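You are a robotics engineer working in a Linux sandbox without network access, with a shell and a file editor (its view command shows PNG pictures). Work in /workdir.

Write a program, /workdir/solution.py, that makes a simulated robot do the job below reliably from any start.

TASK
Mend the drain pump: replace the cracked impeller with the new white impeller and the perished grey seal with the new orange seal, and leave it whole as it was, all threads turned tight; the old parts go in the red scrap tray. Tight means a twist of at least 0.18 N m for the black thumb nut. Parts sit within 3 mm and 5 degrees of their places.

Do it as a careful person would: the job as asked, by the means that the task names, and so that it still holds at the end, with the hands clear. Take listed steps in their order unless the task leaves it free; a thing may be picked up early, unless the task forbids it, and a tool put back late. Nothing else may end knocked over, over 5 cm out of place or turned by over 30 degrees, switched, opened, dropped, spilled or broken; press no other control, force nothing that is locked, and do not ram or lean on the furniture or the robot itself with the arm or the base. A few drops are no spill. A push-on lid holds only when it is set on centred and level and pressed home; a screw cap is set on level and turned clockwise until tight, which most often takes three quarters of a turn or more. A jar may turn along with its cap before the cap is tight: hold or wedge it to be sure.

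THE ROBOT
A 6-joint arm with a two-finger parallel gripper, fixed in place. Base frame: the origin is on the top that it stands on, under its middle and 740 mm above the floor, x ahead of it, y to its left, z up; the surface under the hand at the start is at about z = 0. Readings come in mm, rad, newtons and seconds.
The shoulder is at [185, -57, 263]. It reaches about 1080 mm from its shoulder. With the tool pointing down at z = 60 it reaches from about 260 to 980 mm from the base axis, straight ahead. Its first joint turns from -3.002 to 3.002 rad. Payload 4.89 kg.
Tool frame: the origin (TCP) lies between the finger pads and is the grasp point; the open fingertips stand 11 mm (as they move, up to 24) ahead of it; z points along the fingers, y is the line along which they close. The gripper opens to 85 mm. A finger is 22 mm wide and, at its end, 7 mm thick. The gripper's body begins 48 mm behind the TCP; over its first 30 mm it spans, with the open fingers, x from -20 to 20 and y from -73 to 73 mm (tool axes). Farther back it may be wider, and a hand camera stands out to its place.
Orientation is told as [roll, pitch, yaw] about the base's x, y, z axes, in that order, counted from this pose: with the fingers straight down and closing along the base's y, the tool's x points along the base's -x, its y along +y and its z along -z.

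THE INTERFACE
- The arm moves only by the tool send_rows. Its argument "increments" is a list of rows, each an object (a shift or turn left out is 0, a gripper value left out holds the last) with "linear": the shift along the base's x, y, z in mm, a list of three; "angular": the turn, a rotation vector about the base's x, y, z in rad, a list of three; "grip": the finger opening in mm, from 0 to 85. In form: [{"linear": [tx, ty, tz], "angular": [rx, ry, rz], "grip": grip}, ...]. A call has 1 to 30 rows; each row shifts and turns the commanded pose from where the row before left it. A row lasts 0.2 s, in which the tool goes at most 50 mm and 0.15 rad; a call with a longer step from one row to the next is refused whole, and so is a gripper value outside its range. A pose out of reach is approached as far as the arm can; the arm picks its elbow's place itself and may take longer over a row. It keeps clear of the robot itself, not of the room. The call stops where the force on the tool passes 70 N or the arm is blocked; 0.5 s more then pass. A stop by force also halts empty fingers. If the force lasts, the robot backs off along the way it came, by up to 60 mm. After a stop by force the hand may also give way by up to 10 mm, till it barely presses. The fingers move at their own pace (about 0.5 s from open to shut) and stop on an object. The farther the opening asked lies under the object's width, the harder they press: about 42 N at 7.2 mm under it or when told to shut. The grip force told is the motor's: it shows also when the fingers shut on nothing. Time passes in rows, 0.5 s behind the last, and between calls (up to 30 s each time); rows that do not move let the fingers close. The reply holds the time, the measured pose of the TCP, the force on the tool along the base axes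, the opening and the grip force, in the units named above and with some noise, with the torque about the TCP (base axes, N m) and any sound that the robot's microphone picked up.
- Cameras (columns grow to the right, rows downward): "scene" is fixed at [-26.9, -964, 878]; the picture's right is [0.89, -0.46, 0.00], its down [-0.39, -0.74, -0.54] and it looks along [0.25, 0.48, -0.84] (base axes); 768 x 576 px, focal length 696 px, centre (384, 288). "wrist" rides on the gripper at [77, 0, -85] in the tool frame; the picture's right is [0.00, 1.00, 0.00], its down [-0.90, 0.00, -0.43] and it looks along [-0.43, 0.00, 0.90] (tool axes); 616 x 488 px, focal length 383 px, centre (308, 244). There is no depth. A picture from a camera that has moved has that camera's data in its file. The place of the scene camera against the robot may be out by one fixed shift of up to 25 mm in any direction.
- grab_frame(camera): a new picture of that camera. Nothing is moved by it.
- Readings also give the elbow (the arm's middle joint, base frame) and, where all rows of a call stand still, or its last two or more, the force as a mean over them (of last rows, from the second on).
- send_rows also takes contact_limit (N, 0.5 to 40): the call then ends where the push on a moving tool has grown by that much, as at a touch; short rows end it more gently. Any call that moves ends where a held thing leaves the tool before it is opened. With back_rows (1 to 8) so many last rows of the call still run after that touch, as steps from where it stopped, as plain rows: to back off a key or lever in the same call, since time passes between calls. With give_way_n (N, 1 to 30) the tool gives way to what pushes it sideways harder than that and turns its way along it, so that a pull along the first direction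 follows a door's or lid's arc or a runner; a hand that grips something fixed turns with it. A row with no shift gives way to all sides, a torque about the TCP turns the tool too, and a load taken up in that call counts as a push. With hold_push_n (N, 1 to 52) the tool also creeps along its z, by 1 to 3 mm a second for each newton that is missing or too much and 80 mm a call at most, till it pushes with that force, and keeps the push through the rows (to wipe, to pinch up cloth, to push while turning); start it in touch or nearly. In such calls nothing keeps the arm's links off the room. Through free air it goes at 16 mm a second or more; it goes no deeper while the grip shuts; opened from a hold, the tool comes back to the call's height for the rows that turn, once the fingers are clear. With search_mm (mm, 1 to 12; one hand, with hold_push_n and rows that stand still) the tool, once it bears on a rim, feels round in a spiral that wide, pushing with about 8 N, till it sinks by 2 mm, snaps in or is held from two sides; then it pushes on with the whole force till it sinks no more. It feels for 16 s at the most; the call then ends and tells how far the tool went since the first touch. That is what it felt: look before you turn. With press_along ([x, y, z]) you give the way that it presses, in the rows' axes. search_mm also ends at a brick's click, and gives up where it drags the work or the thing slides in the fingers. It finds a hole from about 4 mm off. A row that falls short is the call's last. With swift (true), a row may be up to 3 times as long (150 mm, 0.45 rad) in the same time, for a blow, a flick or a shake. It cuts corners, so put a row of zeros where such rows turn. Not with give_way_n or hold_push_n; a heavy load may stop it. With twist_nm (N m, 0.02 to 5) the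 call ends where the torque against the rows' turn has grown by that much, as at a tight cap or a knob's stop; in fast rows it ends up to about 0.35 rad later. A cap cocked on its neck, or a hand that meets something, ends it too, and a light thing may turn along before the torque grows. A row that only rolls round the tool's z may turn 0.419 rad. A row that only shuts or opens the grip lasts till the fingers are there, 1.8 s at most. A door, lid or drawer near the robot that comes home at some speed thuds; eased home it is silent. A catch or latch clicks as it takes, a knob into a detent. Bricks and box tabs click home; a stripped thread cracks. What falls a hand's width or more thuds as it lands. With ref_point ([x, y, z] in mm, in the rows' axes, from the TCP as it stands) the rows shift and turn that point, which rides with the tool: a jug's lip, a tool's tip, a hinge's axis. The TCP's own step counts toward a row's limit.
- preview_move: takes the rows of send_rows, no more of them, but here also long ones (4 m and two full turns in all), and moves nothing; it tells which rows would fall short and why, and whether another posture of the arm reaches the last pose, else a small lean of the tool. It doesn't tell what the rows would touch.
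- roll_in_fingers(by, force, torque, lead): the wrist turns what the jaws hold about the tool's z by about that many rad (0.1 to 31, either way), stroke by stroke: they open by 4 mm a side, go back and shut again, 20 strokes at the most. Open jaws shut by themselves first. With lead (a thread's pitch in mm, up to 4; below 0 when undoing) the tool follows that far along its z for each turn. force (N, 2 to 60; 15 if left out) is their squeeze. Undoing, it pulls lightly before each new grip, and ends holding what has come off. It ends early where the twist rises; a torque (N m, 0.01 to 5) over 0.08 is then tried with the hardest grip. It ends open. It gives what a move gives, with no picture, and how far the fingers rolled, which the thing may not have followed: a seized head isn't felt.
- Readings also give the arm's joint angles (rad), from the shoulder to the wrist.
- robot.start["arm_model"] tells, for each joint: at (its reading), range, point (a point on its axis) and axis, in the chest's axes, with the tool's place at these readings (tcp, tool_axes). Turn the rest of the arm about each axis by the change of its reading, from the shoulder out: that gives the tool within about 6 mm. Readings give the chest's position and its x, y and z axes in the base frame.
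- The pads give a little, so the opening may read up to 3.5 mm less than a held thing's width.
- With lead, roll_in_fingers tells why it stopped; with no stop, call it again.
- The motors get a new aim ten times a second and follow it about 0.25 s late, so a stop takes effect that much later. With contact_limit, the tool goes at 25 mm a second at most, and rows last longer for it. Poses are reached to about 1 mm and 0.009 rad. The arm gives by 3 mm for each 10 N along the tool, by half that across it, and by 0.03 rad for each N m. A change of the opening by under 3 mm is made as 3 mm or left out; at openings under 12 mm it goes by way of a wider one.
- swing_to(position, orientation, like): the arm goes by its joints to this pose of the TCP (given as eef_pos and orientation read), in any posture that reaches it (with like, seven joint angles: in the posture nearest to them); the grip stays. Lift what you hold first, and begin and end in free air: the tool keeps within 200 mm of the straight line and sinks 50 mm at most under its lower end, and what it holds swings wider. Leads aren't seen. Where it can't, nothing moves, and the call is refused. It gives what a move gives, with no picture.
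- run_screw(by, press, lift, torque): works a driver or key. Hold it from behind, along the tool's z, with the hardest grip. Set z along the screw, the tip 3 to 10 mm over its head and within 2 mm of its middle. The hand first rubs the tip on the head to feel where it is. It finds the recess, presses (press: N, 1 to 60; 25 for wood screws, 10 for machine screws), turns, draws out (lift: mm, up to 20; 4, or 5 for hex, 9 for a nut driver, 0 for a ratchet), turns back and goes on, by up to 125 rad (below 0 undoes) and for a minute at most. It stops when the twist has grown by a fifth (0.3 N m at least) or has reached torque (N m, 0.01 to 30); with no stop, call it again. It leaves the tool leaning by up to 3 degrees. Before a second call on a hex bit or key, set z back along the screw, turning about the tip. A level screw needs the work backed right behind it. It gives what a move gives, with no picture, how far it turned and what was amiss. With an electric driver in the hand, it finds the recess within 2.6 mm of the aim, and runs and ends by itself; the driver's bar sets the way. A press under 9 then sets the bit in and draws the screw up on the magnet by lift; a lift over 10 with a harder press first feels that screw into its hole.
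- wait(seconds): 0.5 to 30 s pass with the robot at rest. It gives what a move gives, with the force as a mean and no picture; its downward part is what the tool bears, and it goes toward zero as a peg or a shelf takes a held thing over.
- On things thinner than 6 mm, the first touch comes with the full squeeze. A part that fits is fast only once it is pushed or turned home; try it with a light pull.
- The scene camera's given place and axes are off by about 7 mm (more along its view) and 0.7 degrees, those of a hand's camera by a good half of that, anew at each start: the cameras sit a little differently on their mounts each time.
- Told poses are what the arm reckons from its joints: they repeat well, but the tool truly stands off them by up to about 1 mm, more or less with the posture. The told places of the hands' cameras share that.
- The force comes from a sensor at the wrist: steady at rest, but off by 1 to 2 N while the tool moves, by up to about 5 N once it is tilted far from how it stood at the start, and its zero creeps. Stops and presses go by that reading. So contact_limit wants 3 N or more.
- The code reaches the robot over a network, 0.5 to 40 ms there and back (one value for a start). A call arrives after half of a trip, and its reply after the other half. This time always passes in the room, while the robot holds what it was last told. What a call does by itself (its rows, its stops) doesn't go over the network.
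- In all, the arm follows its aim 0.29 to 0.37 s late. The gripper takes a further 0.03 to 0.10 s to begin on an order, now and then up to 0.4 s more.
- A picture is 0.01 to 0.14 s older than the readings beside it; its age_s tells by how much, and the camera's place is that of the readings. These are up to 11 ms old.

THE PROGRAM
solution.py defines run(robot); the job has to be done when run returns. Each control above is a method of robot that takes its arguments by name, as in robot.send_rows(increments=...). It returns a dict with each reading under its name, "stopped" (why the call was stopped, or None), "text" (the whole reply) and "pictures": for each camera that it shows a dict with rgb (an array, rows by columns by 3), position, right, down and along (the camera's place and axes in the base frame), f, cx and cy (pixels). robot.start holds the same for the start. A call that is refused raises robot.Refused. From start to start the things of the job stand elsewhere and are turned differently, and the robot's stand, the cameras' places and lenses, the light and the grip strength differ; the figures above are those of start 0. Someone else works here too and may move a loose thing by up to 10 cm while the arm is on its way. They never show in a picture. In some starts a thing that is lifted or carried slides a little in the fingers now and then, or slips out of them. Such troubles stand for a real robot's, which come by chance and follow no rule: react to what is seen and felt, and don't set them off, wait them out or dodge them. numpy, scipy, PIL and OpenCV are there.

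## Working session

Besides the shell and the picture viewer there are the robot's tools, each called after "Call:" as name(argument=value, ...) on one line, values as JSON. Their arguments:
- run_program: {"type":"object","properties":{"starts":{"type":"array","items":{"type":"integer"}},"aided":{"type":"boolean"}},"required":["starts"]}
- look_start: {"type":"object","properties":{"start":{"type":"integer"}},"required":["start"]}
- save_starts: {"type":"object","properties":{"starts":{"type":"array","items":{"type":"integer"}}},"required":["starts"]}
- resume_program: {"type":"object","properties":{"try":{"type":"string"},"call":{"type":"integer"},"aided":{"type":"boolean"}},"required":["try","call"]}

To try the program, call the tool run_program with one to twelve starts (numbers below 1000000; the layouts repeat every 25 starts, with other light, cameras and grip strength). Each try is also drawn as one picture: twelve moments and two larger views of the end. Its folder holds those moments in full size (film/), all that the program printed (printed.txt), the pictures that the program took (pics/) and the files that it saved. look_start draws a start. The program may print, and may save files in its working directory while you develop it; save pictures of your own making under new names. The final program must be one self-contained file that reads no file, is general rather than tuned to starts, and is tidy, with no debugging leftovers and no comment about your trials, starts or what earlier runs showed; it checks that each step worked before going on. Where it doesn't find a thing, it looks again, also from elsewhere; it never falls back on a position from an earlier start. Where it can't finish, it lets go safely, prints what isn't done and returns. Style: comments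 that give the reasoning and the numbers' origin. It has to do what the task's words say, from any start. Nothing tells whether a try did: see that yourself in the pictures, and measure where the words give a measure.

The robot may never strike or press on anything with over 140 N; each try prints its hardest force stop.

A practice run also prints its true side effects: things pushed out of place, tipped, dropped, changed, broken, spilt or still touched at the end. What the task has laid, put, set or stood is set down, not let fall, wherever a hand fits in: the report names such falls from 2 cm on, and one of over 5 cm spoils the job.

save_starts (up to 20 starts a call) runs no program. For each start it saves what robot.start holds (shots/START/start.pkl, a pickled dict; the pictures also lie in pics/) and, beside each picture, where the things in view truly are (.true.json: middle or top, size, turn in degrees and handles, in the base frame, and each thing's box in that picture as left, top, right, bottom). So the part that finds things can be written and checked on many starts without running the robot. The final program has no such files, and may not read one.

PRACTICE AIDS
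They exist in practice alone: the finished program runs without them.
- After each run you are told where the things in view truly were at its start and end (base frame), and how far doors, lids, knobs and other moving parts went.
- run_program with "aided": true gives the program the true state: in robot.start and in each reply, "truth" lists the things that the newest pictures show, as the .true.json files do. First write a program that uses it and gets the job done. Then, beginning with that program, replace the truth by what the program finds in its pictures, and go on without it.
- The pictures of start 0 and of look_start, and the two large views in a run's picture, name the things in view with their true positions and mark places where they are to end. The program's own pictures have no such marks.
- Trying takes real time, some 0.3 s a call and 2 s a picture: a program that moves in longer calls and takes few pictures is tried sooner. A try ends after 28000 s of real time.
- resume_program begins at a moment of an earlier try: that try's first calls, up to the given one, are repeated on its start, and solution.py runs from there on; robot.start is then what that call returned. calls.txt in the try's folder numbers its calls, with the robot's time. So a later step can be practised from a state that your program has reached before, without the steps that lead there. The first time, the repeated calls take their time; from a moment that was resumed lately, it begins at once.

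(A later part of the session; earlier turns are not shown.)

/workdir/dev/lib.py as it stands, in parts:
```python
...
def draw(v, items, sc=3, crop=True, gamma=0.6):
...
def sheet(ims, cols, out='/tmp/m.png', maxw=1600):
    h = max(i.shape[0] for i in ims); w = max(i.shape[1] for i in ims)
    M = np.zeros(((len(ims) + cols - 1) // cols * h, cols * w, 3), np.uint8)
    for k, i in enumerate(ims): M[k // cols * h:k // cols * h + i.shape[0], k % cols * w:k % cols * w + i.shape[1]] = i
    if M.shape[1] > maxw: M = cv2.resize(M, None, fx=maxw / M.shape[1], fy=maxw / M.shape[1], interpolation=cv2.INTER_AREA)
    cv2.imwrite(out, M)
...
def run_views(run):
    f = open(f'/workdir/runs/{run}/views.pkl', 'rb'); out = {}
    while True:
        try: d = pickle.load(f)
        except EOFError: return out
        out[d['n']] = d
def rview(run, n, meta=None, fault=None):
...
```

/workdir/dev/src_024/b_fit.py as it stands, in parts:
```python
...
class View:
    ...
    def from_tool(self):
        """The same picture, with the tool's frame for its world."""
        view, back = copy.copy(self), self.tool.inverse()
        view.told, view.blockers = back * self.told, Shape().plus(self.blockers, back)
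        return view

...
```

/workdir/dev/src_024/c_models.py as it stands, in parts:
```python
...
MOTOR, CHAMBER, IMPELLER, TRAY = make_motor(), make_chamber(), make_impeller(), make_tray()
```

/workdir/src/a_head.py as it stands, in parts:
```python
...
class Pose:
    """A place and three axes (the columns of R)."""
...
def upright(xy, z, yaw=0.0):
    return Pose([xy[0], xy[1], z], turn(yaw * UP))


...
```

Call:
run_program(starts=[28,37,39,43,25,26,27,29,30,31,40,47])

```text
start 28: the program ran to its end; ended at 937 s after 572 calls; force stops 0; side effects: none; picture: runs/025_start28/film.png
truly, at the start (base frame, mm): pump motor middle [266.0, -504.0, 70.0], turned -108.0 degrees; new orange seal middle [340.0, -339.0, 15.0], turned -110.0 degrees; grey pump chamber middle [253.0, -500.0, 110.0], turned -108.0 degrees; new white impeller middle [190.0, -361.0, 21.0], turned -116.0 degrees; black thumb nut middle [283.0, -452.0, 126.0], turned -108.0 degrees; black thumb nut middle [250.0, -555.0, 126.0], turned -108.0 degrees; tray top [216.0, -738.0, 13.0], turned -94.0 degrees; drain pump leaflet middle [552.0, -531.0, 133.0], turned -94.0 degrees
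truly, at the end (base frame, mm): pump motor middle [266.0, -504.0, 70.0], turned -108.0 degrees; grey pump chamber middle [253.0, -501.0, 110.0], turned -108.0 degrees; new white impeller middle [266.0, -504.0, 100.0], turned -109.0 degrees; black thumb nut middle [282.0, -453.0, 126.0], turned 67.0 degrees; black thumb nut middle [250.0, -555.0, 126.0], turned -20.0 degrees; cracked impeller middle [213.0, -776.0, 25.0], turned -90.0 degrees; perished grey seal middle [217.0, -712.0, 19.0], turned -122.0 degrees; tray top [216.0, -738.0, 13.0], turned -94.0 degrees; pump repair board middle [282.0, -533.0, 5.0], turned -94.0 degrees; drain pump leaflet middle [552.0, -531.0, 133.0], turned -94.0 degrees; red scrap tray middle [216.0, -738.0, 23.0], turned -94.0 degrees
The pump is mended.
t 937 wall 2561 cpu 14 calls 572

start 37: the program ran to its end; ended at 923 s after 574 calls; force stops 0; side effects: none; picture: runs/025_start37/film.png
truly, at the start (base frame, mm): pump motor middle [260.0, -481.0, 70.0], turned 105.0 degrees; new orange seal middle [129.0, -652.0, 15.0], turned -85.0 degrees; grey pump chamber middle [273.0, -477.0, 110.0], turned 105.0 degrees; new white impeller middle [380.0, -464.0, 21.0], turned 71.0 degrees; black thumb nut middle [273.0, -533.0, 126.0], turned 105.0 degrees; black thumb nut middle [246.0, -429.0, 126.0], turned 105.0 degrees; tray top [302.0, -238.0, 13.0], turned 89.0 degrees; pump repair board middle [250.0, -448.0, 5.0], turned 89.0 degrees
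truly, at the end (base frame, mm): pump motor middle [260.0, -481.0, 70.0], turned 105.0 degrees; grey pump chamber middle [273.0, -478.0, 110.0], turned 104.0 degrees; new white impeller middle [260.0, -481.0, 100.0], turned 14.0 degrees; black thumb nut middle [274.0, -533.0, 126.0], turned -63.0 degrees; black thumb nut middle [246.0, -429.0, 126.0], turned 11.0 degrees; cracked impeller middle [302.0, -277.0, 25.0], turned 90.0 degrees; perished grey seal middle [303.0, -211.0, 19.0], turned 118.0 degrees; tray top [302.0, -239.0, 13.0], turned 89.0 degrees; pump repair board middle [250.0, -448.0, 5.0], turned 89.0 degrees; drain pump leaflet middle [-24.0, -467.0, 133.0], turned 89.0 degrees; red scrap tray middle [302.0, -239.0, 23.0], turned 89.0 degrees
The pump is mended.
t 923 wall 2582 cpu 13 calls 574

start 39: the program ran to its end; ended at 984 s after 594 calls; force stops 0; side effects: none; picture: runs/025_start39/film.png
truly, at the start (base frame, mm): pump motor middle [536.0, -176.0, 70.0], turned -58.0 degrees; new orange seal middle [490.0, -13.0, 15.0], turned -125.0 degrees; grey pump chamber middle [525.0, -183.0, 110.0], turned -58.0 degrees; new white impeller middle [281.0, -46.0, 21.0], turned -113.0 degrees; black thumb nut middle [508.0, -131.0, 126.0], turned -58.0 degrees; black thumb nut middle [565.0, -222.0, 126.0], turned -58.0 degrees; tray top [431.0, -337.0, 13.0], turned 171.0 degrees; red scrap tray middle [431.0, -337.0, 23.0], turned 171.0 degrees
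truly, at the end (base frame, mm): pump motor middle [536.0, -176.0, 70.0], turned -58.0 degrees; grey pump chamber middle [525.0, -183.0, 110.0], turned -58.0 degrees; new white impeller middle [536.0, -176.0, 100.0], turned 109.0 degrees; black thumb nut middle [507.0, -130.0, 126.0], turned 144.0 degrees; black thumb nut middle [565.0, -222.0, 126.0], turned -96.0 degrees; cracked impeller middle [469.0, -342.0, 25.0], turned 0.0 degrees; perished grey seal middle [403.0, -332.0, 19.0], turned -91.0 degrees; tray top [431.0, -337.0, 13.0], turned 171.0 degrees; pump repair board middle [508.0, -218.0, 5.0], turned -48.0 degrees; drain pump leaflet middle [702.0, -7.0, 133.0], turned -50.0 degrees; red scrap tray middle [431.0, -337.0, 23.0], turned 171.0 degrees
The pump is mended.
t 984 wall 2673 cpu 14 calls 594

start 43: the program ran to its end; ended at 923 s after 559 calls; force stops 0; side effects: none; picture: runs/025_start43/film.png
truly, at the start (base frame, mm): pump motor middle [325.0, -405.0, 70.0], turned -106.0 degrees; new orange seal middle [410.0, -202.0, 15.0], turned 89.0 degrees; grey pump chamber middle [312.0, -401.0, 110.0], turned -106.0 degrees; new white impeller middle [296.0, -192.0, 21.0], turned 110.0 degrees; black thumb nut middle [340.0, -353.0, 126.0], turned -106.0 degrees; black thumb nut middle [310.0, -457.0, 126.0], turned -106.0 degrees; tray top [275.0, -672.0, 13.0], turned -86.0 degrees
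truly, at the end (base frame, mm): pump motor middle [325.0, -404.0, 70.0], turned -106.0 degrees; grey pump chamber middle [312.0, -401.0, 110.0], turned -107.0 degrees; new white impeller middle [325.0, -404.0, 100.0], turned 60.0 degrees; black thumb nut middle [340.0, -353.0, 126.0], turned 47.0 degrees; black thumb nut middle [310.0, -456.0, 126.0], turned -170.0 degrees; cracked impeller middle [277.0, -709.0, 25.0], turned -90.0 degrees; perished grey seal middle [272.0, -644.0, 19.0], turned -122.0 degrees; tray top [275.0, -672.0, 13.0], turned -86.0 degrees; pump repair board middle [310.0, -458.0, 5.0], turned -86.0 degrees; drain pump leaflet middle [575.0, -409.0, 133.0], turned -86.0 degrees; red scrap tray middle [275.0, -672.0, 23.0], turned -86.0 degrees
The pump is mended.
t 923 wall 2590 cpu 13 calls 559

start 25: the program ran to its end; ended at 1008 s after 622 calls; force stops 0; side effects: none; picture: runs/025_start25/film.png
truly, at the start (base frame, mm): pump motor middle [246.0, -473.0, 70.0], turned -76.0 degrees; new orange seal middle [366.0, -293.0, 15.0], turned -47.0 degrees; grey pump chamber middle [233.0, -476.0, 110.0], turned -76.0 degrees; new white impeller middle [128.0, -357.0, 21.0], turned -79.0 degrees; black thumb nut middle [233.0, -420.0, 126.0], turned -76.0 degrees; black thumb nut middle [259.0, -525.0, 126.0], turned -76.0 degrees; tray top [192.0, -734.0, 13.0], turned -94.0 degrees; red scrap tray middle [192.0, -734.0, 23.0], turned -94.0 degrees
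truly, at the end (base frame, mm): pump motor middle [246.0, -472.0, 70.0], turned -76.0 degrees; grey pump chamber middle [233.0, -472.0, 110.0], turned -94.0 degrees; new white impeller middle [246.0, -472.0, 100.0], turned -76.0 degrees; black thumb nut middle [233.0, -420.0, 126.0], turned -36.0 degrees; black thumb nut middle [259.0, -525.0, 126.0], turned 56.0 degrees; cracked impeller middle [189.0, -773.0, 25.0], turned -90.0 degrees; perished grey seal middle [195.0, -705.0, 19.0], turned 28.0 degrees; tray top [192.0, -734.0, 13.0], turned -94.0 degrees; pump repair board middle [257.0, -528.0, 5.0], turned -94.0 degrees; drain pump leaflet middle [527.0, -518.0, 133.0], turned -94.0 degrees; red scrap tray middle [192.0, -734.0, 23.0], turned -94.0 degrees
Mishap: the fingers lost the perished seal.
The pump is mended.
t 1008 wall 2707 cpu 30 calls 622

start 26: the program ran to its end; ended at 907 s after 559 calls; force stops 0; side effects: none; picture: runs/025_start26/film.png
truly, at the start (base frame, mm): pump motor middle [267.0, -441.0, 70.0], turned -72.0 degrees; new orange seal middle [396.0, -329.0, 15.0], turned 28.0 degrees; grey pump chamber middle [254.0, -445.0, 110.0], turned -72.0 degrees; new white impeller middle [286.0, -195.0, 21.0], turned 70.0 degrees; black thumb nut middle [250.0, -390.0, 126.0], turned -72.0 degrees; black thumb nut middle [284.0, -492.0, 126.0], turned -72.0 degrees; cracked impeller middle [267.0, -441.0, 100.0], turned -72.0 degrees; perished grey seal middle [267.0, -441.0, 81.0], turned -72.0 degrees; tray top [298.0, -694.0, 13.0], turned -85.0 degrees; pump repair board middle [329.0, -481.0, 5.0], turned -85.0 degrees; red scrap tray middle [298.0, -694.0, 23.0], turned -85.0 degrees
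truly, at the end (base frame, mm): pump motor middle [267.0, -441.0, 70.0], turned -72.0 degrees; grey pump chamber middle [254.0, -447.0, 110.0], turned -72.0 degrees; new white impeller middle [267.0, -441.0, 100.0], turned 18.0 degrees; black thumb nut middle [250.0, -390.0, 126.0], turned 154.0 degrees; black thumb nut middle [283.0, -493.0, 126.0], turned -172.0 degrees; cracked impeller middle [301.0, -733.0, 25.0], turned -90.0 degrees; perished grey seal middle [295.0, -667.0, 19.0], turned -61.0 degrees; tray top [298.0, -695.0, 13.0], turned -85.0 degrees; pump repair board middle [329.0, -481.0, 5.0], turned -85.0 degrees; red scrap tray middle [298.0, -695.0, 23.0], turned -85.0 degrees; drain pump leaflet middle [593.0, -406.0, 133.0], turned -85.0 degrees
The pump is mended.
t 907 wall 2512 cpu 14 calls 559

start 27: the program ran to its end; ended at 944 s after 550 calls; force stops 0; side effects: none; picture: runs/025_start27/film.png
truly, at the start (base frame, mm): pump motor middle [292.0, -550.0, 70.0], turned -60.0 degrees; new orange seal middle [335.0, -393.0, 15.0], turned -142.0 degrees; grey pump chamber middle [280.0, -557.0, 110.0], turned -60.0 degrees; new white impeller middle [215.0, -262.0, 21.0], turned -56.0 degrees; black thumb nut middle [265.0, -504.0, 126.0], turned -60.0 degrees; black thumb nut middle [319.0, -597.0, 126.0], turned -60.0 degrees; cracked impeller middle [292.0, -550.0, 100.0], turned -60.0 degrees; tray top [240.0, -754.0, 13.0], turned -91.0 degrees; drain pump leaflet middle [575.0, -490.0, 133.0], turned -92.0 degrees; pump repair board middle [294.0, -545.0, 5.0], turned -91.0 degrees
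truly, at the end (base frame, mm): pump motor middle [293.0, -550.0, 70.0], turned -60.0 degrees; grey pump chamber middle [282.0, -558.0, 110.0], turned -60.0 degrees; new white impeller middle [293.0, -550.0, 100.0], turned -59.0 degrees; black thumb nut middle [266.0, -504.0, 126.0], turned 152.0 degrees; black thumb nut middle [320.0, -597.0, 126.0], turned 36.0 degrees; cracked impeller middle [240.0, -790.0, 25.0], turned -90.0 degrees; perished grey seal middle [241.0, -725.0, 19.0], turned -60.0 degrees; tray top [240.0, -754.0, 13.0], turned -91.0 degrees; pump repair board middle [294.0, -545.0, 5.0], turned -91.0 degrees; red scrap tray middle [240.0, -754.0, 23.0], turned -91.0 degrees; drain pump leaflet middle [575.0, -490.0, 133.0], turned -92.0 degrees
The pump is mended.
t 944 wall 2611 cpu 14 calls 550

start 29: the program ran to its end; ended at 904 s after 569 calls; force stops 0; side effects: none; picture: runs/025_start29/film.png
truly, at the start (base frame, mm): pump motor middle [224.0, 478.0, 70.0], turned 110.0 degrees; new orange seal middle [212.0, 278.0, 15.0], turned 69.0 degrees; grey pump chamber middle [237.0, 482.0, 110.0], turned 110.0 degrees; new white impeller middle [309.0, 310.0, 21.0], turned -157.0 degrees; black thumb nut middle [243.0, 427.0, 126.0], turned 110.0 degrees; black thumb nut middle [206.0, 528.0, 126.0], turned 110.0 degrees; cracked impeller middle [224.0, 478.0, 100.0], turned 110.0 degrees; tray top [285.0, 676.0, 13.0], turned 95.0 degrees; drain pump leaflet middle [-32.0, 460.0, 133.0], turned 95.0 degrees
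truly, at the end (base frame, mm): pump motor middle [224.0, 478.0, 70.0], turned 110.0 degrees; grey pump chamber middle [237.0, 483.0, 110.0], turned 110.0 degrees; new white impeller middle [224.0, 478.0, 100.0], turned -159.0 degrees; black thumb nut middle [243.0, 427.0, 126.0], turned 70.0 degrees; black thumb nut middle [206.0, 528.0, 126.0], turned 78.0 degrees; cracked impeller middle [289.0, 639.0, 25.0], turned 90.0 degrees; perished grey seal middle [284.0, 704.0, 19.0], turned 117.0 degrees; tray top [285.0, 676.0, 13.0], turned 95.0 degrees; pump repair board middle [255.0, 462.0, 5.0], turned 95.0 degrees; drain pump leaflet middle [-32.0, 460.0, 133.0], turned 95.0 degrees; red scrap tray middle [285.0, 676.0, 23.0], turned 95.0 degrees
The pump is mended.
t 904 wall 2509 cpu 13 calls 569

start 30: the program ran to its end; ended at 979 s after 587 calls; force stops 0; side effects: none; picture: runs/025_start30/film.png
truly, at the start (base frame, mm): pump motor middle [295.0, -431.0, 70.0], turned -66.0 degrees; new orange seal middle [323.0, -270.0, 15.0], turned -19.0 degrees; grey pump chamber middle [283.0, -436.0, 110.0], turned -66.0 degrees; new white impeller middle [242.0, -281.0, 21.0], turned 1.0 degrees; black thumb nut middle [273.0, -382.0, 126.0], turned -66.0 degrees; black thumb nut middle [318.0, -480.0, 126.0], turned -66.0 degrees; perished grey seal middle [295.0, -431.0, 81.0], turned -66.0 degrees; tray top [299.0, -641.0, 13.0], turned -161.0 degrees; red scrap tray middle [299.0, -641.0, 23.0], turned -161.0 degrees; pump repair board middle [332.0, -486.0, 5.0], turned -85.0 degrees
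truly, at the end (base frame, mm): pump motor middle [295.0, -431.0, 70.0], turned -66.0 degrees; grey pump chamber middle [283.0, -437.0, 110.0], turned -66.0 degrees; new white impeller middle [295.0, -431.0, 100.0], turned 25.0 degrees; black thumb nut middle [273.0, -381.0, 126.0], turned -147.0 degrees; black thumb nut middle [317.0, -480.0, 126.0], turned -68.0 degrees; cracked impeller middle [264.0, -653.0, 25.0], turned -150.0 degrees; perished grey seal middle [324.0, -632.0, 19.0], turned -123.0 degrees; tray top [299.0, -641.0, 13.0], turned -161.0 degrees; pump repair board middle [332.0, -486.0, 5.0], turned -85.0 degrees; red scrap tray middle [299.0, -641.0, 23.0], turned -161.0 degrees; drain pump leaflet middle [599.0, -428.0, 133.0], turned -86.0 degrees
The pump is mended.
t 979 wall 2723 cpu 14 calls 587

start 31: the program ran to its end; ended at 973 s after 593 calls; force stops 0; side effects: none; picture: runs/025_start31/film.png
truly, at the start (base frame, mm): pump motor middle [304.0, -432.0, 70.0], turned -133.0 degrees; new orange seal middle [358.0, -267.0, 15.0], turned 151.0 degrees; grey pump chamber middle [294.0, -423.0, 110.0], turned -133.0 degrees; new white impeller middle [218.0, -256.0, 21.0], turned 110.0 degrees; black thumb nut middle [341.0, -392.0, 126.0], turned -133.0 degrees; black thumb nut middle [267.0, -471.0, 126.0], turned -133.0 degrees; tray top [270.0, -693.0, 13.0], turned -91.0 degrees; drain pump leaflet middle [595.0, -440.0, 133.0], turned -91.0 degrees
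truly, at the end (base frame, mm): pump motor middle [304.0, -432.0, 70.0], turned -133.0 degrees; grey pump chamber middle [294.0, -424.0, 110.0], turned -133.0 degrees; new white impeller middle [304.0, -432.0, 100.0], turned -43.0 degrees; black thumb nut middle [340.0, -392.0, 126.0], turned 4.0 degrees; black thumb nut middle [267.0, -471.0, 126.0], turned 117.0 degrees; cracked impeller middle [269.0, -732.0, 25.0], turned -90.0 degrees; perished grey seal middle [270.0, -666.0, 19.0], turned -151.0 degrees; tray top [270.0, -693.0, 13.0], turned -91.0 degrees; pump repair board middle [322.0, -483.0, 5.0], turned -91.0 degrees; drain pump leaflet middle [595.0, -440.0, 133.0], turned -91.0 degrees; red scrap tray middle [270.0, -693.0, 23.0], turned -91.0 degrees
Mishap: the picture doesn't show the new impeller.
The pump is mended.
t 973 wall 2651 cpu 19 calls 593

start 40: the program ran to its end; ended at 990 s after 602 calls; force stops 0; side effects: none; picture: runs/025_start40/film.png
truly, at the start (base frame, mm): pump motor middle [168.0, -510.0, 70.0], turned -84.0 degrees; new orange seal middle [320.0, -468.0, 15.0], turned 127.0 degrees; grey pump chamber middle [154.0, -512.0, 110.0], turned -84.0 degrees; new white impeller middle [174.0, -244.0, 21.0], turned 98.0 degrees; black thumb nut middle [162.0, -457.0, 126.0], turned -84.0 degrees; black thumb nut middle [174.0, -564.0, 126.0], turned -84.0 degrees; tray top [175.0, -702.0, 13.0], turned -91.0 degrees; drain pump leaflet middle [516.0, -439.0, 133.0], turned -93.0 degrees; pump repair board middle [230.0, -493.0, 5.0], turned -91.0 degrees; red scrap tray middle [175.0, -702.0, 23.0], turned -91.0 degrees
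truly, at the end (base frame, mm): pump motor middle [168.0, -510.0, 70.0], turned -84.0 degrees; grey pump chamber middle [154.0, -512.0, 110.0], turned -84.0 degrees; new white impeller middle [168.0, -510.0, 100.0], turned 96.0 degrees; black thumb nut middle [162.0, -456.0, 126.0], turned 156.0 degrees; black thumb nut middle [174.0, -564.0, 126.0], turned -123.0 degrees; cracked impeller middle [174.0, -740.0, 25.0], turned -90.0 degrees; perished grey seal middle [175.0, -675.0, 19.0], turned -91.0 degrees; tray top [175.0, -702.0, 13.0], turned -91.0 degrees; pump repair board middle [230.0, -493.0, 5.0], turned -91.0 degrees; red scrap tray middle [175.0, -702.0, 23.0], turned -91.0 degrees; drain pump leaflet middle [516.0, -439.0, 133.0], turned -93.0 degrees
Mishap: the picture doesn't show the second thumb nut.
The pump is mended.
t 990 wall 2715 cpu 69 calls 602

start 47: the program ran to its end; ended at 886 s after 553 calls; force stops 0; side effects: none; picture: runs/025_start47/film.png
truly, at the start (base frame, mm): pump motor middle [352.0, -441.0, 70.0], turned -137.0 degrees; new orange seal middle [342.0, -235.0, 15.0], turned 11.0 degrees; grey pump chamber middle [343.0, -431.0, 110.0], turned -137.0 degrees; new white impeller middle [202.0, -406.0, 21.0], turned 112.0 degrees; black thumb nut middle [391.0, -404.0, 126.0], turned -137.0 degrees; black thumb nut middle [313.0, -478.0, 126.0], turned -137.0 degrees; cracked impeller middle [352.0, -441.0, 100.0], turned -137.0 degrees; tray top [301.0, -668.0, 13.0], turned -85.0 degrees; pump repair board middle [331.0, -455.0, 5.0], turned -85.0 degrees; drain pump leaflet middle [609.0, -371.0, 133.0], turned -86.0 degrees; red scrap tray middle [301.0, -668.0, 23.0], turned -85.0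 degrees
truly, at the end (base frame, mm): pump motor middle [352.0, -441.0, 70.0], turned -137.0 degrees; grey pump chamber middle [342.0, -432.0, 110.0], turned -137.0 degrees; new white impeller middle [352.0, -441.0, 100.0], turned 134.0 degrees; black thumb nut middle [391.0, -404.0, 126.0], turned -169.0 degrees; black thumb nut middle [312.0, -478.0, 126.0], turned 132.0 degrees; cracked impeller middle [305.0, -708.0, 25.0], turned -90.0 degrees; perished grey seal middle [298.0, -643.0, 19.0], turned -152.0 degrees; tray top [301.0, -669.0, 13.0], turned -85.0 degrees; pump repair board middle [331.0, -455.0, 5.0], turned -85.0 degrees; drain pump leaflet middle [609.0, -371.0, 133.0], turned -86.0 degrees; red scrap tray middle [301.0, -669.0, 23.0], turned -85.0 degrees
The pump is mended.
t 886 wall 2445 cpu 14 calls 553
```

View /workdir/runs/025_start25/film.png

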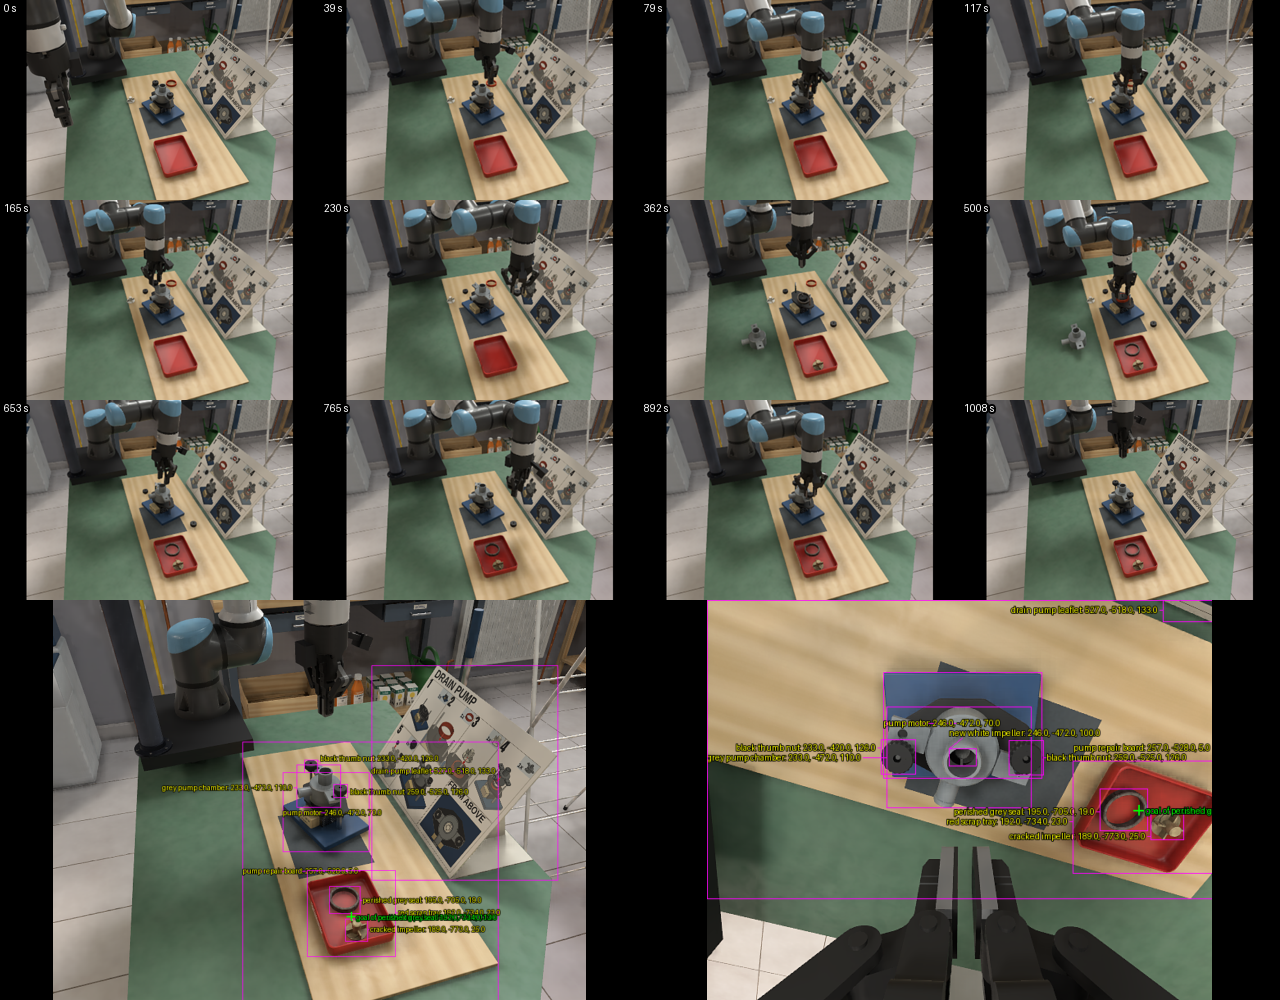

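```bash
cd /workdir; ls runs/025_start25 runs/025_start25/pics | tail -30; grep -n "put_on\|insert\|inspect" runs/025_start25/log.txt; cat dev/brief.sh; cat dev/lib.py
```

```text
468_wrist.json
468_wrist.png
474_wrist.json
474_wrist.png
479_wrist.json
479_wrist.png
491_wrist.json
491_wrist.png
530_wrist.json
530_wrist.png
536_wrist.json
536_wrist.png
541_wrist.json
541_wrist.png
553_wrist.json
553_wrist.png
592_wrist.json
592_wrist.png
607_wrist.json
607_wrist.png
620_wrist.json
620_wrist.png
633_wrist.json
633_wrist.png
647_wrist.json
647_wrist.png
661_wrist.json
661_wrist.png
676_wrist.json
676_wrist.png
619: 281  433.6 w1100 > put_on new seal
649: 292  457.0 w1142  > insert new seal 85.00
713: 324  502.8 w1288 > put_on new impeller
744: 336  520.9 w1321  > insert new impeller 104.00
809: 361  555.2 w1419 > put_on chamber
840: 373  574.1 w1451  > insert chamber 115
942: 414  652.6 w1733 > put_on first thumb nut
974: 427  672.5 w1768  > insert first thumb nut 131.00
1064: 474  761.3 w2037 > put_on second thumb nut
1095: 486  780.2 w2076  > insert second thumb nut 131.00
1365: 616  997.0 w2689 > inspect 
#!/bin/bash
# brief.sh log from to : compact view
awk -v a=${2:-0} -v b=${3:-9999} '$1>=a && $1<=b' $1 | sed -E -e 's/^ *([0-9]+) +[0-9.]+ w *[0-9]+ /\1/' -e 's/\(View\) Shape //' -e 's/the force on the tool changed by as much.*/TOUCH/' -e 's/the torque grew.*/TWIST/' -e "s/\{'contact_limit'[^}]*\}//" -e 's/, /,/g' | grep -v -E '> (check_load|follow|record|lower|ease|best|feel)|< (lower False|follow True|line_up)|picture wrist' | cut -c1-${W:-170}
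import sys, pickle, glob, json, os
src = ''.join(open(f).read() for f in sorted(glob.glob('/workdir/src/[a-g]_*.py')))
exec(compile(src, 'src', 'exec'))
np.set_printoptions(precision=2, suppress=True, linewidth=200)
def load(path, fault=None):
    d = pickle.load(open(path if path.endswith('.pkl') else path + '.pkl', 'rb')); l = d['last']
    tool = Pose(l['eef_pos'], Rotation.from_euler('xyz', l['orientation']).as_matrix() @ FLIP)
    v = View(d['pic'], tool, l['grip_width'], fault); v.name = path; v.truth = d['rep'].get('truth', l.get('truth')) or []
    v.truth = v.truth + [t for t in l.get('truth', []) if t['name'] not in [q['name'] for q in v.truth]]
    return v
def tpose(v, name, z=None):
    t = [t for t in v.truth if name in t['name']][0]
    c = t.get('centre', t.get('top'))
    return upright(c, t['foot_top_z'][0] if z is None else z, math.radians(t['yaw']))
def draw(v, items, sc=3, crop=True, gamma=0.6):
    im = cv2.resize((255 * (v.rgb / 255) ** gamma).astype(np.uint8)[:, :, ::-1], None, fx=sc, fy=sc, interpolation=cv2.INTER_CUBIC)
    allp = []
    for shape, pose in items:
        pts, px, n = v.outline(shape, pose)
        if not len(pts): continue
        off, st = v.nearest_edges(px, n, 2); allp.append(px)
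        for p, o, s in zip(px, off, st):
            col = (0, 255, 0) if abs(o) < 1 and s > 0.7 * CLEAR_EDGE else (0, 0, 255)
            cv2.circle(im, tuple(np.round(((p + 0.5) * sc - 0.5) * 8).astype(int)), 10, col, -1, cv2.LINE_AA, 3)
    if crop and allp:
        a = np.vstack(allp); lo = np.maximum(a.min(0) - 12, 0) * sc; hi = (a.max(0) + 12) * sc
        im = im[int(lo[1]):int(hi[1]), int(lo[0]):int(hi[0])]
    return im
def sheet(ims, cols, out='/tmp/m.png', maxw=1600):
    h = max(i.shape[0] for i in ims); w = max(i.shape[1] for i in ims)
    M = np.zeros(((len(ims) + cols - 1) // cols * h, cols * w, 3), np.uint8)
    for k, i in enumerate(ims): M[k // cols * h:k // cols * h + i.shape[0], k % cols * w:k % cols * w + i.shape[1]] = i
    if M.shape[1] > maxw: M = cv2.resize(M, None, fx=maxw / M.shape[1], fy=maxw / M.shape[1], interpolation=cv2.INTER_AREA)
    cv2.imwrite(out, M)
from PIL import Image
def run_views(run):
    f = open(f'/workdir/runs/{run}/views.pkl', 'rb'); out = {}
    while True:
        try: d = pickle.load(f)
        except EOFError: return out
        out[d['n']] = d
def rview(run, n, meta=None, fault=None):
    meta = meta or run_views(run); d = meta[n]
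    ns = [k for k in sorted(meta) if meta[k].get('camera', 'scene' if k == 1 else 'wrist') == 'wrist']
    files = sorted(glob.glob(f'/workdir/runs/{run}/pics/*_wrist.png'), key=lambda f: int(os.path.basename(f).split('_')[0]))
    p = files[len(files) - len(ns) + ns.index(n)][:-4]
    pic = json.load(open(p + '.json')); pic['rgb'] = np.array(Image.open(p + '.png').convert('RGB'))
    last = meta[max(meta)]
    v = View(pic, Pose(*d['tool']), d['opening'], last['fault'] if fault is None else fault, last['gains']); v.truth = d['truth'] or []; v.meta = d; v.name = p
    return v
NAMES = {'first thumb nut': 'black thumb nut', 'second thumb nut': 'black thumb nut', 'chamber': 'grey pump chamber', 'cracked impeller': 'cracked impeller', 'perished seal': 'perished grey seal', 'new seal': 'new orange seal', 'new impeller': 'new white impeller'}
def dviews(pics): return [View(p, Pose(*t), o, f, g) for p, t, o, f, g in pics]
def dtruth(d, data=None):
    ts = d['truth'].get(NAMES[d['part']], [])
    ts = [t for t in ts if t['centre'][2] < 120]
    if d['part'] == 'second thumb nut':
        first = dtruth(data[[id(q) for q in data].index(id(d)) - 1])
        ts = sorted(ts, key=lambda t: -np.linalg.norm(np.subtract(t['centre'], first['centre'])))
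    return ts[0] if ts else None
```

```bash
cd /workdir; W=220 dev/brief.sh runs/025_start25/log.txt 361 415; W=220 dev/brief.sh runs/025_start25/log.txt 616 630
```

```text
361  . 2r [245.5,-470.9,163.4] [0.003,0.007,-1.333] F[-0.3,-0.1,-0.6] Tz-0.02 g0.0/36 j-0.13   
361> put_on chamber
361 > fetch chamber
361  > pick_up chamber
362    . preview ok
362   < best (<17.2 -584.9 77.7 y3.139 l0.000>v,Grasp)
362   > line_up chamber 45
363    . 2r [245.4,-470.9,201.0] [0.003,0.005,-1.333] F[0.1,-0.3,0.1] Tz0.00 g0.0/36 j-0.13   
364    . 14r [17.6,-585.5,200.5] [-0.004,0.005,3.135] F[-0.1,0.2,0.2] Tz0.00 g45.5/0 j1.27   
365    . 9r [18.1,-584.2,113.0] [0.0,-0.005,-3.138] F[0.0,0.1,0.2] Tz0.02 g45.5/0 j1.27   
366     = fit <17.2 -584.9 0.0 y-1.573 l0.000> -> (<17.4 -584.8 0.0 y-1.573 l0.000>,0.84)
366   > close_on chamber Grasp <17.4 -584.8 77.7 y3.139 l0.000>v <17.4 -584.8 0.0 y-1.573 l0.000>
367     . 7r [16.6,-585.3,85.0] [0.004,0.004,3.136] F[-0.1,-0.2,0.4] Tz0.01 g45.5/0 j1.27   
368     . 2r [17.0,-584.4,81.1] [0.0,-0.005,3.136] F[-0.3,0.1,0.2] Tz0.00 g45.5/0 j1.27   
369     . 3r [17.9,-584.7,78.0] [0.004,0.004,-3.138] F[0.0,0.1,0.1] Tz0.02 g45.5/0 j1.26   
370    . 2r [17.9,-584.6,78.0] [0.004,0.004,-3.138] F[-0.09,0.24,0.37] Tz0.02 g30.8/30 j1.26   
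371    . 2r [17.9,-584.7,78.0] [0.004,0.004,-3.138] F[-0.12,0.17,0.31] Tz0.01 g30.8/50 j1.26   
371    > lift chamber Grasp <17.4 -584.8 0.0 y-1.573 l0.000>
372      = fit <-0.8 -0.2 78.0 y-1.565 l0.006>v (1,0.50,0,0,0,0.02) -> (<-0.8 -0.5 78.0 y-1.566 l0.006>v,0.88)
373      . 10r [17.8,-584.9,103.0] [0.004,0.004,-3.138] F[-0.2,-0.1,-0.7] Tz-0.02 g30.8/49 j1.26   
373     < feel False
373 > insert chamber 115
373  > line_up pump
374   . 4r [18.2,-585.0,231.8] [0.004,0.004,-3.138] F[-0.4,0.0,-0.8] Tz0.00 g30.8/50 j1.26   
375   . 8r [245.9,-472.6,231.5] [-0.003,0.005,-2.906] F[-0.5,-0.2,-0.6] Tz0.00 g30.8/50 j1.44   
376   . 3r [246.7,-471.9,207.5] [0.003,0.0,-2.898] F[-0.1,0.0,-0.3] Tz0.03 g30.8/49 j1.44   
377    = fit <-0.8 -0.5 78.0 y-1.566 l0.006>v (1,0.50,0,0,0,0.02) -> (<-1.3 -0.2 78.0 y-1.568 l0.006>v,0.42)
377    = fit <1.4 0.3 83.8 y-1.566 l0.096>v (2,1,2,0.02,0.05,0.02) -> (<2.0 0.0 82.0 y-1.549 l0.090>v,0.49)
377    = fit <0.7 -0.5 81.0 y-1.566 l0.006>v (2,1,2,0.02,0.05,0.02) -> (<0.3 0.1 78.6 y-1.542 l0.014>v,0.56)
377    = fit <0.8 0.2 77.8 y-1.566 l0.096>v (2,1,2,0.02,0.05,0.02) -> (<1.5 -0.1 78.0 y-1.529 l0.106>v,0.54)
377    = fit <2.9 -0.5 80.8 y-1.566 l0.096>v (2,1,2,0.02,0.05,0.02) -> (<0.9 -0.0 78.0 y-1.570 l0.039>v,0.72)
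377    = fit <246.0 -472.7 0.0 y-1.333 l0.000> -> (<246.2 -472.5 0.0 y-1.332 l0.000>,0.86)
378   . 2r [248.6,-472.3,203.0] [0.003,-0.035,-2.897] F[-0.7,-0.3,-0.4] Tz0.01 g30.8/50 j1.46   
379   . 2r [248.0,-472.1,197.8] [-0.002,-0.04,-2.904] F[-0.3,0.0,-0.3] Tz0.01 g30.8/49 j1.47   
380   . 2r [248.1,-472.2,195.2] [0.0,-0.038,-2.904] F[-0.3,-0.3,-0.4] Tz0.02 g30.8/49 j1.46   
381   . 30r [248.7,-471.9,173.9] [0.0,-0.038,-2.904] F[-0.4,-0.5,0.3] Tz0.01 g30.4/48 j1.47 in row 21: TOUCH
381  < feel True
382  . 2r [247.9,-471.7,207.3] [0.005,-0.038,-2.895] F[-0.3,-0.1,-0.4] Tz-0.01 g30.4/48 j1.46   
382  > line_up pump
383   . 1r [248.9,-472.1,207.0] [0.005,-0.038,-2.904] F[-0.3,0.0,-0.8] Tz-0.01 g30.4/48 j1.47   
384    = fit <0.9 -0.0 78.0 y-1.570 l0.039>v (1,0.50,0,0,0,0.02) -> (<0.6 -0.1 78.0 y-1.566 l0.039>v,0.66)
384    = fit <246.2 -472.5 0.0 y-1.332 l0.000> -> (<246.3 -472.7 0.0 y-1.332 l0.000>,0.80)
385   . 2r [248.9,-472.0,202.6] [0.0,-0.045,-2.895] F[-0.3,-0.2,-0.4] Tz0.00 g30.4/48 j1.46   
386   . 2r [248.5,-472.9,198.4] [-0.004,-0.036,-2.904] F[-0.2,0.2,-0.6] Tz0.01 g30.4/48 j1.46   
387   . 3r [249.0,-472.1,194.8] [-0.002,-0.037,-2.895] F[-0.2,-0.2,-0.6] Tz0.01 g30.4/48 j1.46   
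388   . 30r [248.6,-472.6,173.8] [0.003,-0.042,-2.895] F[-0.3,-0.3,0.9] Tz0.02 g30.4/48 j1.46 in row 20: TOUCH
388  < feel True
389  . 5r [252.8,-470.4,167.2] [0.106,-0.042,-2.909] F[-0.32,0.1,7.03] Tz0.01 g30.4/47 j1.47 in row 5: it sank and bears again,or is held from t {'hold_push_n': 8,'search_mm': 3} {'the tool went since the first touch': [
390  . 2r [247.9,-471.8,207.3] [0.0,-0.036,-2.899] F[-0.4,-0.5,-0.8] Tz-0.01 g30.4/46 j1.46   
390  > line_up pump
391   . 1r [249.7,-472.5,206.7] [0.0,-0.036,-2.899] F[-0.1,-0.1,-0.6] Tz-0.01 g30.4/46 j1.46   
392    = fit <0.6 -0.1 78.0 y-1.566 l0.039>v (1,0.50,0,0,0,0.02) -> (<0.2 0.2 78.0 y-1.575 l0.039>v,0.50)
392    = fit <-0.1 -0.1 78.0 y-1.566 l0.039>v (2,1,2,0.02,0.05,0.02) -> (<0.8 0.4 77.0 y-1.580 l0.046>v,0.64)
392    = fit <1.3 -0.1 75.0 y-1.566 l0.039>v (2,1,2,0.02,0.05,0.02) -> (<0.8 0.4 77.0 y-1.580 l0.046>v,0.64)
392    = fit <1.4 0.6 80.7 y-1.566 l0.139>v (2,1,2,0.02,0.05,0.02) -> (<0.9 0.5 79.9 y-1.587 l0.119>v,0.41)
392    = fit <-0.9 0.6 81.0 y-1.566 l0.039>v (2,1,2,0.02,0.05,0.02) -> (<0.8 0.4 77.0 y-1.580 l0.046>v,0.63)
392    = fit <246.3 -472.7 0.0 y-1.332 l0.000> -> (<246.2 -472.8 0.0 y-1.333 l0.000>,0.77)
393   . 2r [248.8,-472.1,201.5] [-0.008,-0.049,-2.915] F[-0.5,-0.7,-0.3] Tz0.01 g30.4/46 j1.48   
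394   . 2r [248.8,-473.3,197.3] [-0.008,-0.049,-2.913] F[-0.5,-0.4,-0.4] Tz0.02 g30.4/46 j1.48   
395   . 3r [248.6,-472.4,193.8] [-0.003,-0.04,-2.915] F[-0.2,-0.2,-0.5] Tz0.01 g30.4/47 j1.48   
396   . 30r [248.4,-472.0,172.9] [-0.005,-0.04,-2.913] F[-0.3,-1.1,0.8] Tz0.01 g30.4/46 j1.48 in row 21: TOUCH
396  < feel True
397  . 5r [249.2,-472.0,167.1] [0.103,-0.037,-2.951] F[0.2,0.35,6.56] Tz0.00 g29.9/46 j1.51 in row 5: it sank and bears again,or is held from t {'hold_push_n': 8,'search_mm': 3} {'the tool went since the first touch': [0
398  . 3r [248.8,-471.4,206.3] [-0.005,-0.047,-2.912] F[-0.2,-0.5,-0.5] Tz-0.02 g29.9/46 j1.48   
398  > line_up pump
399   . 1r [248.6,-472.6,205.7] [-0.005,-0.047,-2.912] F[-0.4,-0.6,-0.7] Tz-0.01 g29.9/46 j1.48   
400    = fit <0.8 0.4 77.0 y-1.580 l0.046>v (1,0.50,0,0,0,0.02) -> (<0.9 0.1 77.0 y-1.590 l0.046>v,0.37)
400    = fit <5.1 0.4 79.6 y-1.580 l0.145>v (2,1,2,0.02,0.05,0.02) -> (<3.2 0.1 76.6 y-1.598 l0.085>v,0.68)
400    = fit <2.2 -0.3 74.0 y-1.580 l0.046>v (2,1,2,0.02,0.05,0.02) -> (<3.2 0.1 76.6 y-1.599 l0.086>v,0.68)
400    = fit <3.7 0.4 76.6 y-1.580 l0.145>v (2,1,2,0.02,0.05,0.02) -> (<3.9 0.0 76.3 y-1.570 l0.150>v,0.43)
400    = fit <3.7 0.4 82.6 y-1.580 l0.145>v (2,1,2,0.02,0.05,0.02) -> (<3.2 0.1 76.6 y-1.596 l0.085>v,0.67)
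400    = fit <246.2 -472.8 0.0 y-1.333 l0.000> -> (<246.1 -472.5 0.0 y-1.331 l0.000>,0.81)
401   . 2r [250.1,-472.7,201.7] [-0.014,-0.08,-2.927] F[-0.6,-0.5,-0.7] Tz0.01 g29.9/46 j1.51   
402   . 2r [248.8,-472.2,196.2] [-0.007,-0.085,-2.927] F[-0.6,-0.8,-0.5] Tz0.00 g29.9/46 j1.51   
403   . 2r [249.3,-472.5,193.9] [-0.007,-0.085,-2.927] F[-0.3,-0.3,-0.8] Tz0.00 g29.9/47 j1.51   
404   . 30r [249.7,-473.3,172.4] [-0.005,-0.085,-2.927] F[-0.1,-0.5,0.4] Tz0.01 g29.9/46 j1.51 in row 20: TOUCH
404  < feel True
405  . 5r [247.7,-472.8,152.3] [-0.017,-0.075,-2.953] F[1.19,0.11,3.83] Tz-0.02 g29.9/46 j1.53 in row 5: it sank and bears again,or is held from t {'hold_push_n': 8,'search_mm': 3} {'the tool went since the first touch':
405  > press 10
406   . 3r [247.9,-472.7,152.2] [-0.018,-0.078,-2.953] F[0.01,1.37,5.22] Tz-0.02 g29.9/46 j1.53   
407   . 3r [248.2,-472.7,152.1] [-0.015,-0.082,-2.953] F[-0.17,3.04,10.19] Tz-0.05 g29.9/47 j1.54   
407  > let_go pump
408    . 2r [248.2,-472.8,152.1] [-0.015,-0.082,-2.953] F[-0.17,2.9,10.2] Tz-0.05 g29.9/46 j1.54   
409    . 1r [248.1,-472.9,152.2] [-0.015,-0.08,-2.953] F[-0.9,1.1,5.7] Tz-0.04 g29.9/46 j1.54   
410    . 2r [248.1,-472.9,152.2] [-0.015,-0.08,-2.953] F[-0.7,1.07,5.43] Tz-0.03 g29.9/46 j1.54   
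411    . 1r [247.8,-472.4,152.3] [-0.014,-0.075,-2.951] F[-0.2,-1.7,0.4] Tz0.01 g29.9/46 j1.53   
412    . 2r [247.9,-472.5,152.2] [-0.016,-0.077,-2.951] F[-0.29,-1.47,0.44] Tz0.00 g29.9/47 j1.53   
413   . 1r [247.9,-472.5,152.2] [-0.016,-0.077,-2.951] F[-0.31,-0.77,0.08] Tz0.00 g43.1/0 j1.53   
414   . 4r [250.1,-472.2,186.8] [-0.016,-0.077,-2.951] F[-0.8,-0.3,-0.6] Tz-0.01 g43.1/0 j1.54   
414> put_on first thumb nut
414 > fetch first thumb nut
414  > pick_up first thumb nut
415    . preview ok
415   < best (<213.5 -321.2 39.0 y3.141 l0.000>v,Grasp)
415   > line_up first thumb nut 38
616  . 1r [232.8,-420.2,146.4] [-0.002,0.002,1.229] F[-0.22,0.05,0.0] Tz0.01 g38.1/0 j-2.71   
616> inspect 
616 > line_up pump 0
617  . 3r [232.9,-420.2,200.8] [-0.002,0.002,1.229] F[-0.2,0.1,0.2] Tz0.00 g38.1/0 j-2.71   
618  . 30r [245.6,-474.4,203.0] [-0.005,-0.002,-2.896] F[-0.3,-0.1,0.0] Tz0.02 g0.0/40 j1.43   
619  . 1r [245.6,-474.4,203.1] [-0.005,-0.002,-2.894] F[-0.47,-0.16,0.11] Tz0.01 g0.0/40 j1.43   
620   = fit <246.1 -473.0 0.0 y-1.329 l0.000> -> (<246.5 -472.4 0.0 y-1.328 l0.000>,0.79)
620 > on_seat chamber View
620  = fit <246.5 -472.4 75.0 y-1.328 l0.000> (0.30,0.30,2,0,0,0.63) -> (<246.4 -472.6 74.8 y-1.339 l0.000>,0.78)
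620 < on_seat <246.4 -472.6 74.8 y-1.339 l0.000>
620 > on_seat first thumb nut View
620  = fit <259.5 -524.8 117.0 y-1.328 l0.000> (0.30,0.30,2,0,0,0.00) -> (<259.6 -524.5 117.3 y-1.328 l0.000>,0.78)
620  = fit <259.5 -524.8 120.0 y-1.328 l0.000> (0.30,0.30,2,0,0,0.00) -> (<259.6 -524.5 117.3 y-1.328 l0.000>,0.79)
620  = fit <259.5 -524.8 123.0 y-1.328 l0.000> (0.30,0.30,2,0,0,0.00) -> (<259.5 -524.6 120.5 y-1.328 l0.000>,0.39)
620 < on_seat <259.6 -524.5 117.3 y-1.328 l0.000>
620 > on_seat second thumb nut View
620  = fit <233.5 -420.0 117.0 y-1.328 l0.000> (0.30,0.30,2,0,0,0.00) -> (<233.6 -419.9 117.3 y-1.328 l0.000>,0.93)
620  = fit <233.5 -420.0 120.0 y-1.328 l0.000> (0.30,0.30,2,0,0,0.00) -> (<233.6 -420.0 117.3 y-1.328 l0.000>,0.93)
620  = fit <233.5 -420.0 123.0 y-1.328 l0.000> (0.30,0.30,2,0,0,0.00) -> (<233.6 -419.9 120.7 y-1.328 l0.000>,0.44)
620 < on_seat <233.6 -419.9 117.3 y-1.328 l0.000>
620> leave 
620 > withdraw 
621  . 1r [245.6,-474.4,203.1] [-0.005,-0.002,-2.894] F[-0.48,-0.14,0.12] Tz0.02 g5.9/0 j1.43   
622 . 4r [245.8,-473.6,300.6] [0.0,-0.002,-2.894] F[-0.4,-0.3,0.3] Tz0.01 g5.9/0 j1.43   
```

```bash
cd /workdir; cat > dev/t19.py <<'EOF'
exec(open('/workdir/dev/lib.py').read())
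run='025_start25'; meta=run_views(run)
ims=[]
for n in (372,377,384,392,400):
    v=rview(run,n,meta); held=Pose(*meta[n]['held'])
    ims.append(draw(v.from_tool(),[(CHAMBER,held)],2,crop=False)[100:800,200:1032])
v=rview(run,620,meta); ims.append(draw(v,[(CHAMBER,upright((246.4,-472.6),74.8,-1.339))],2,crop=False)[100:800,200:1032])
sheet(ims,3,maxw=1900)
EOF
python3 dev/t19.py
```

```text
(no output)
```

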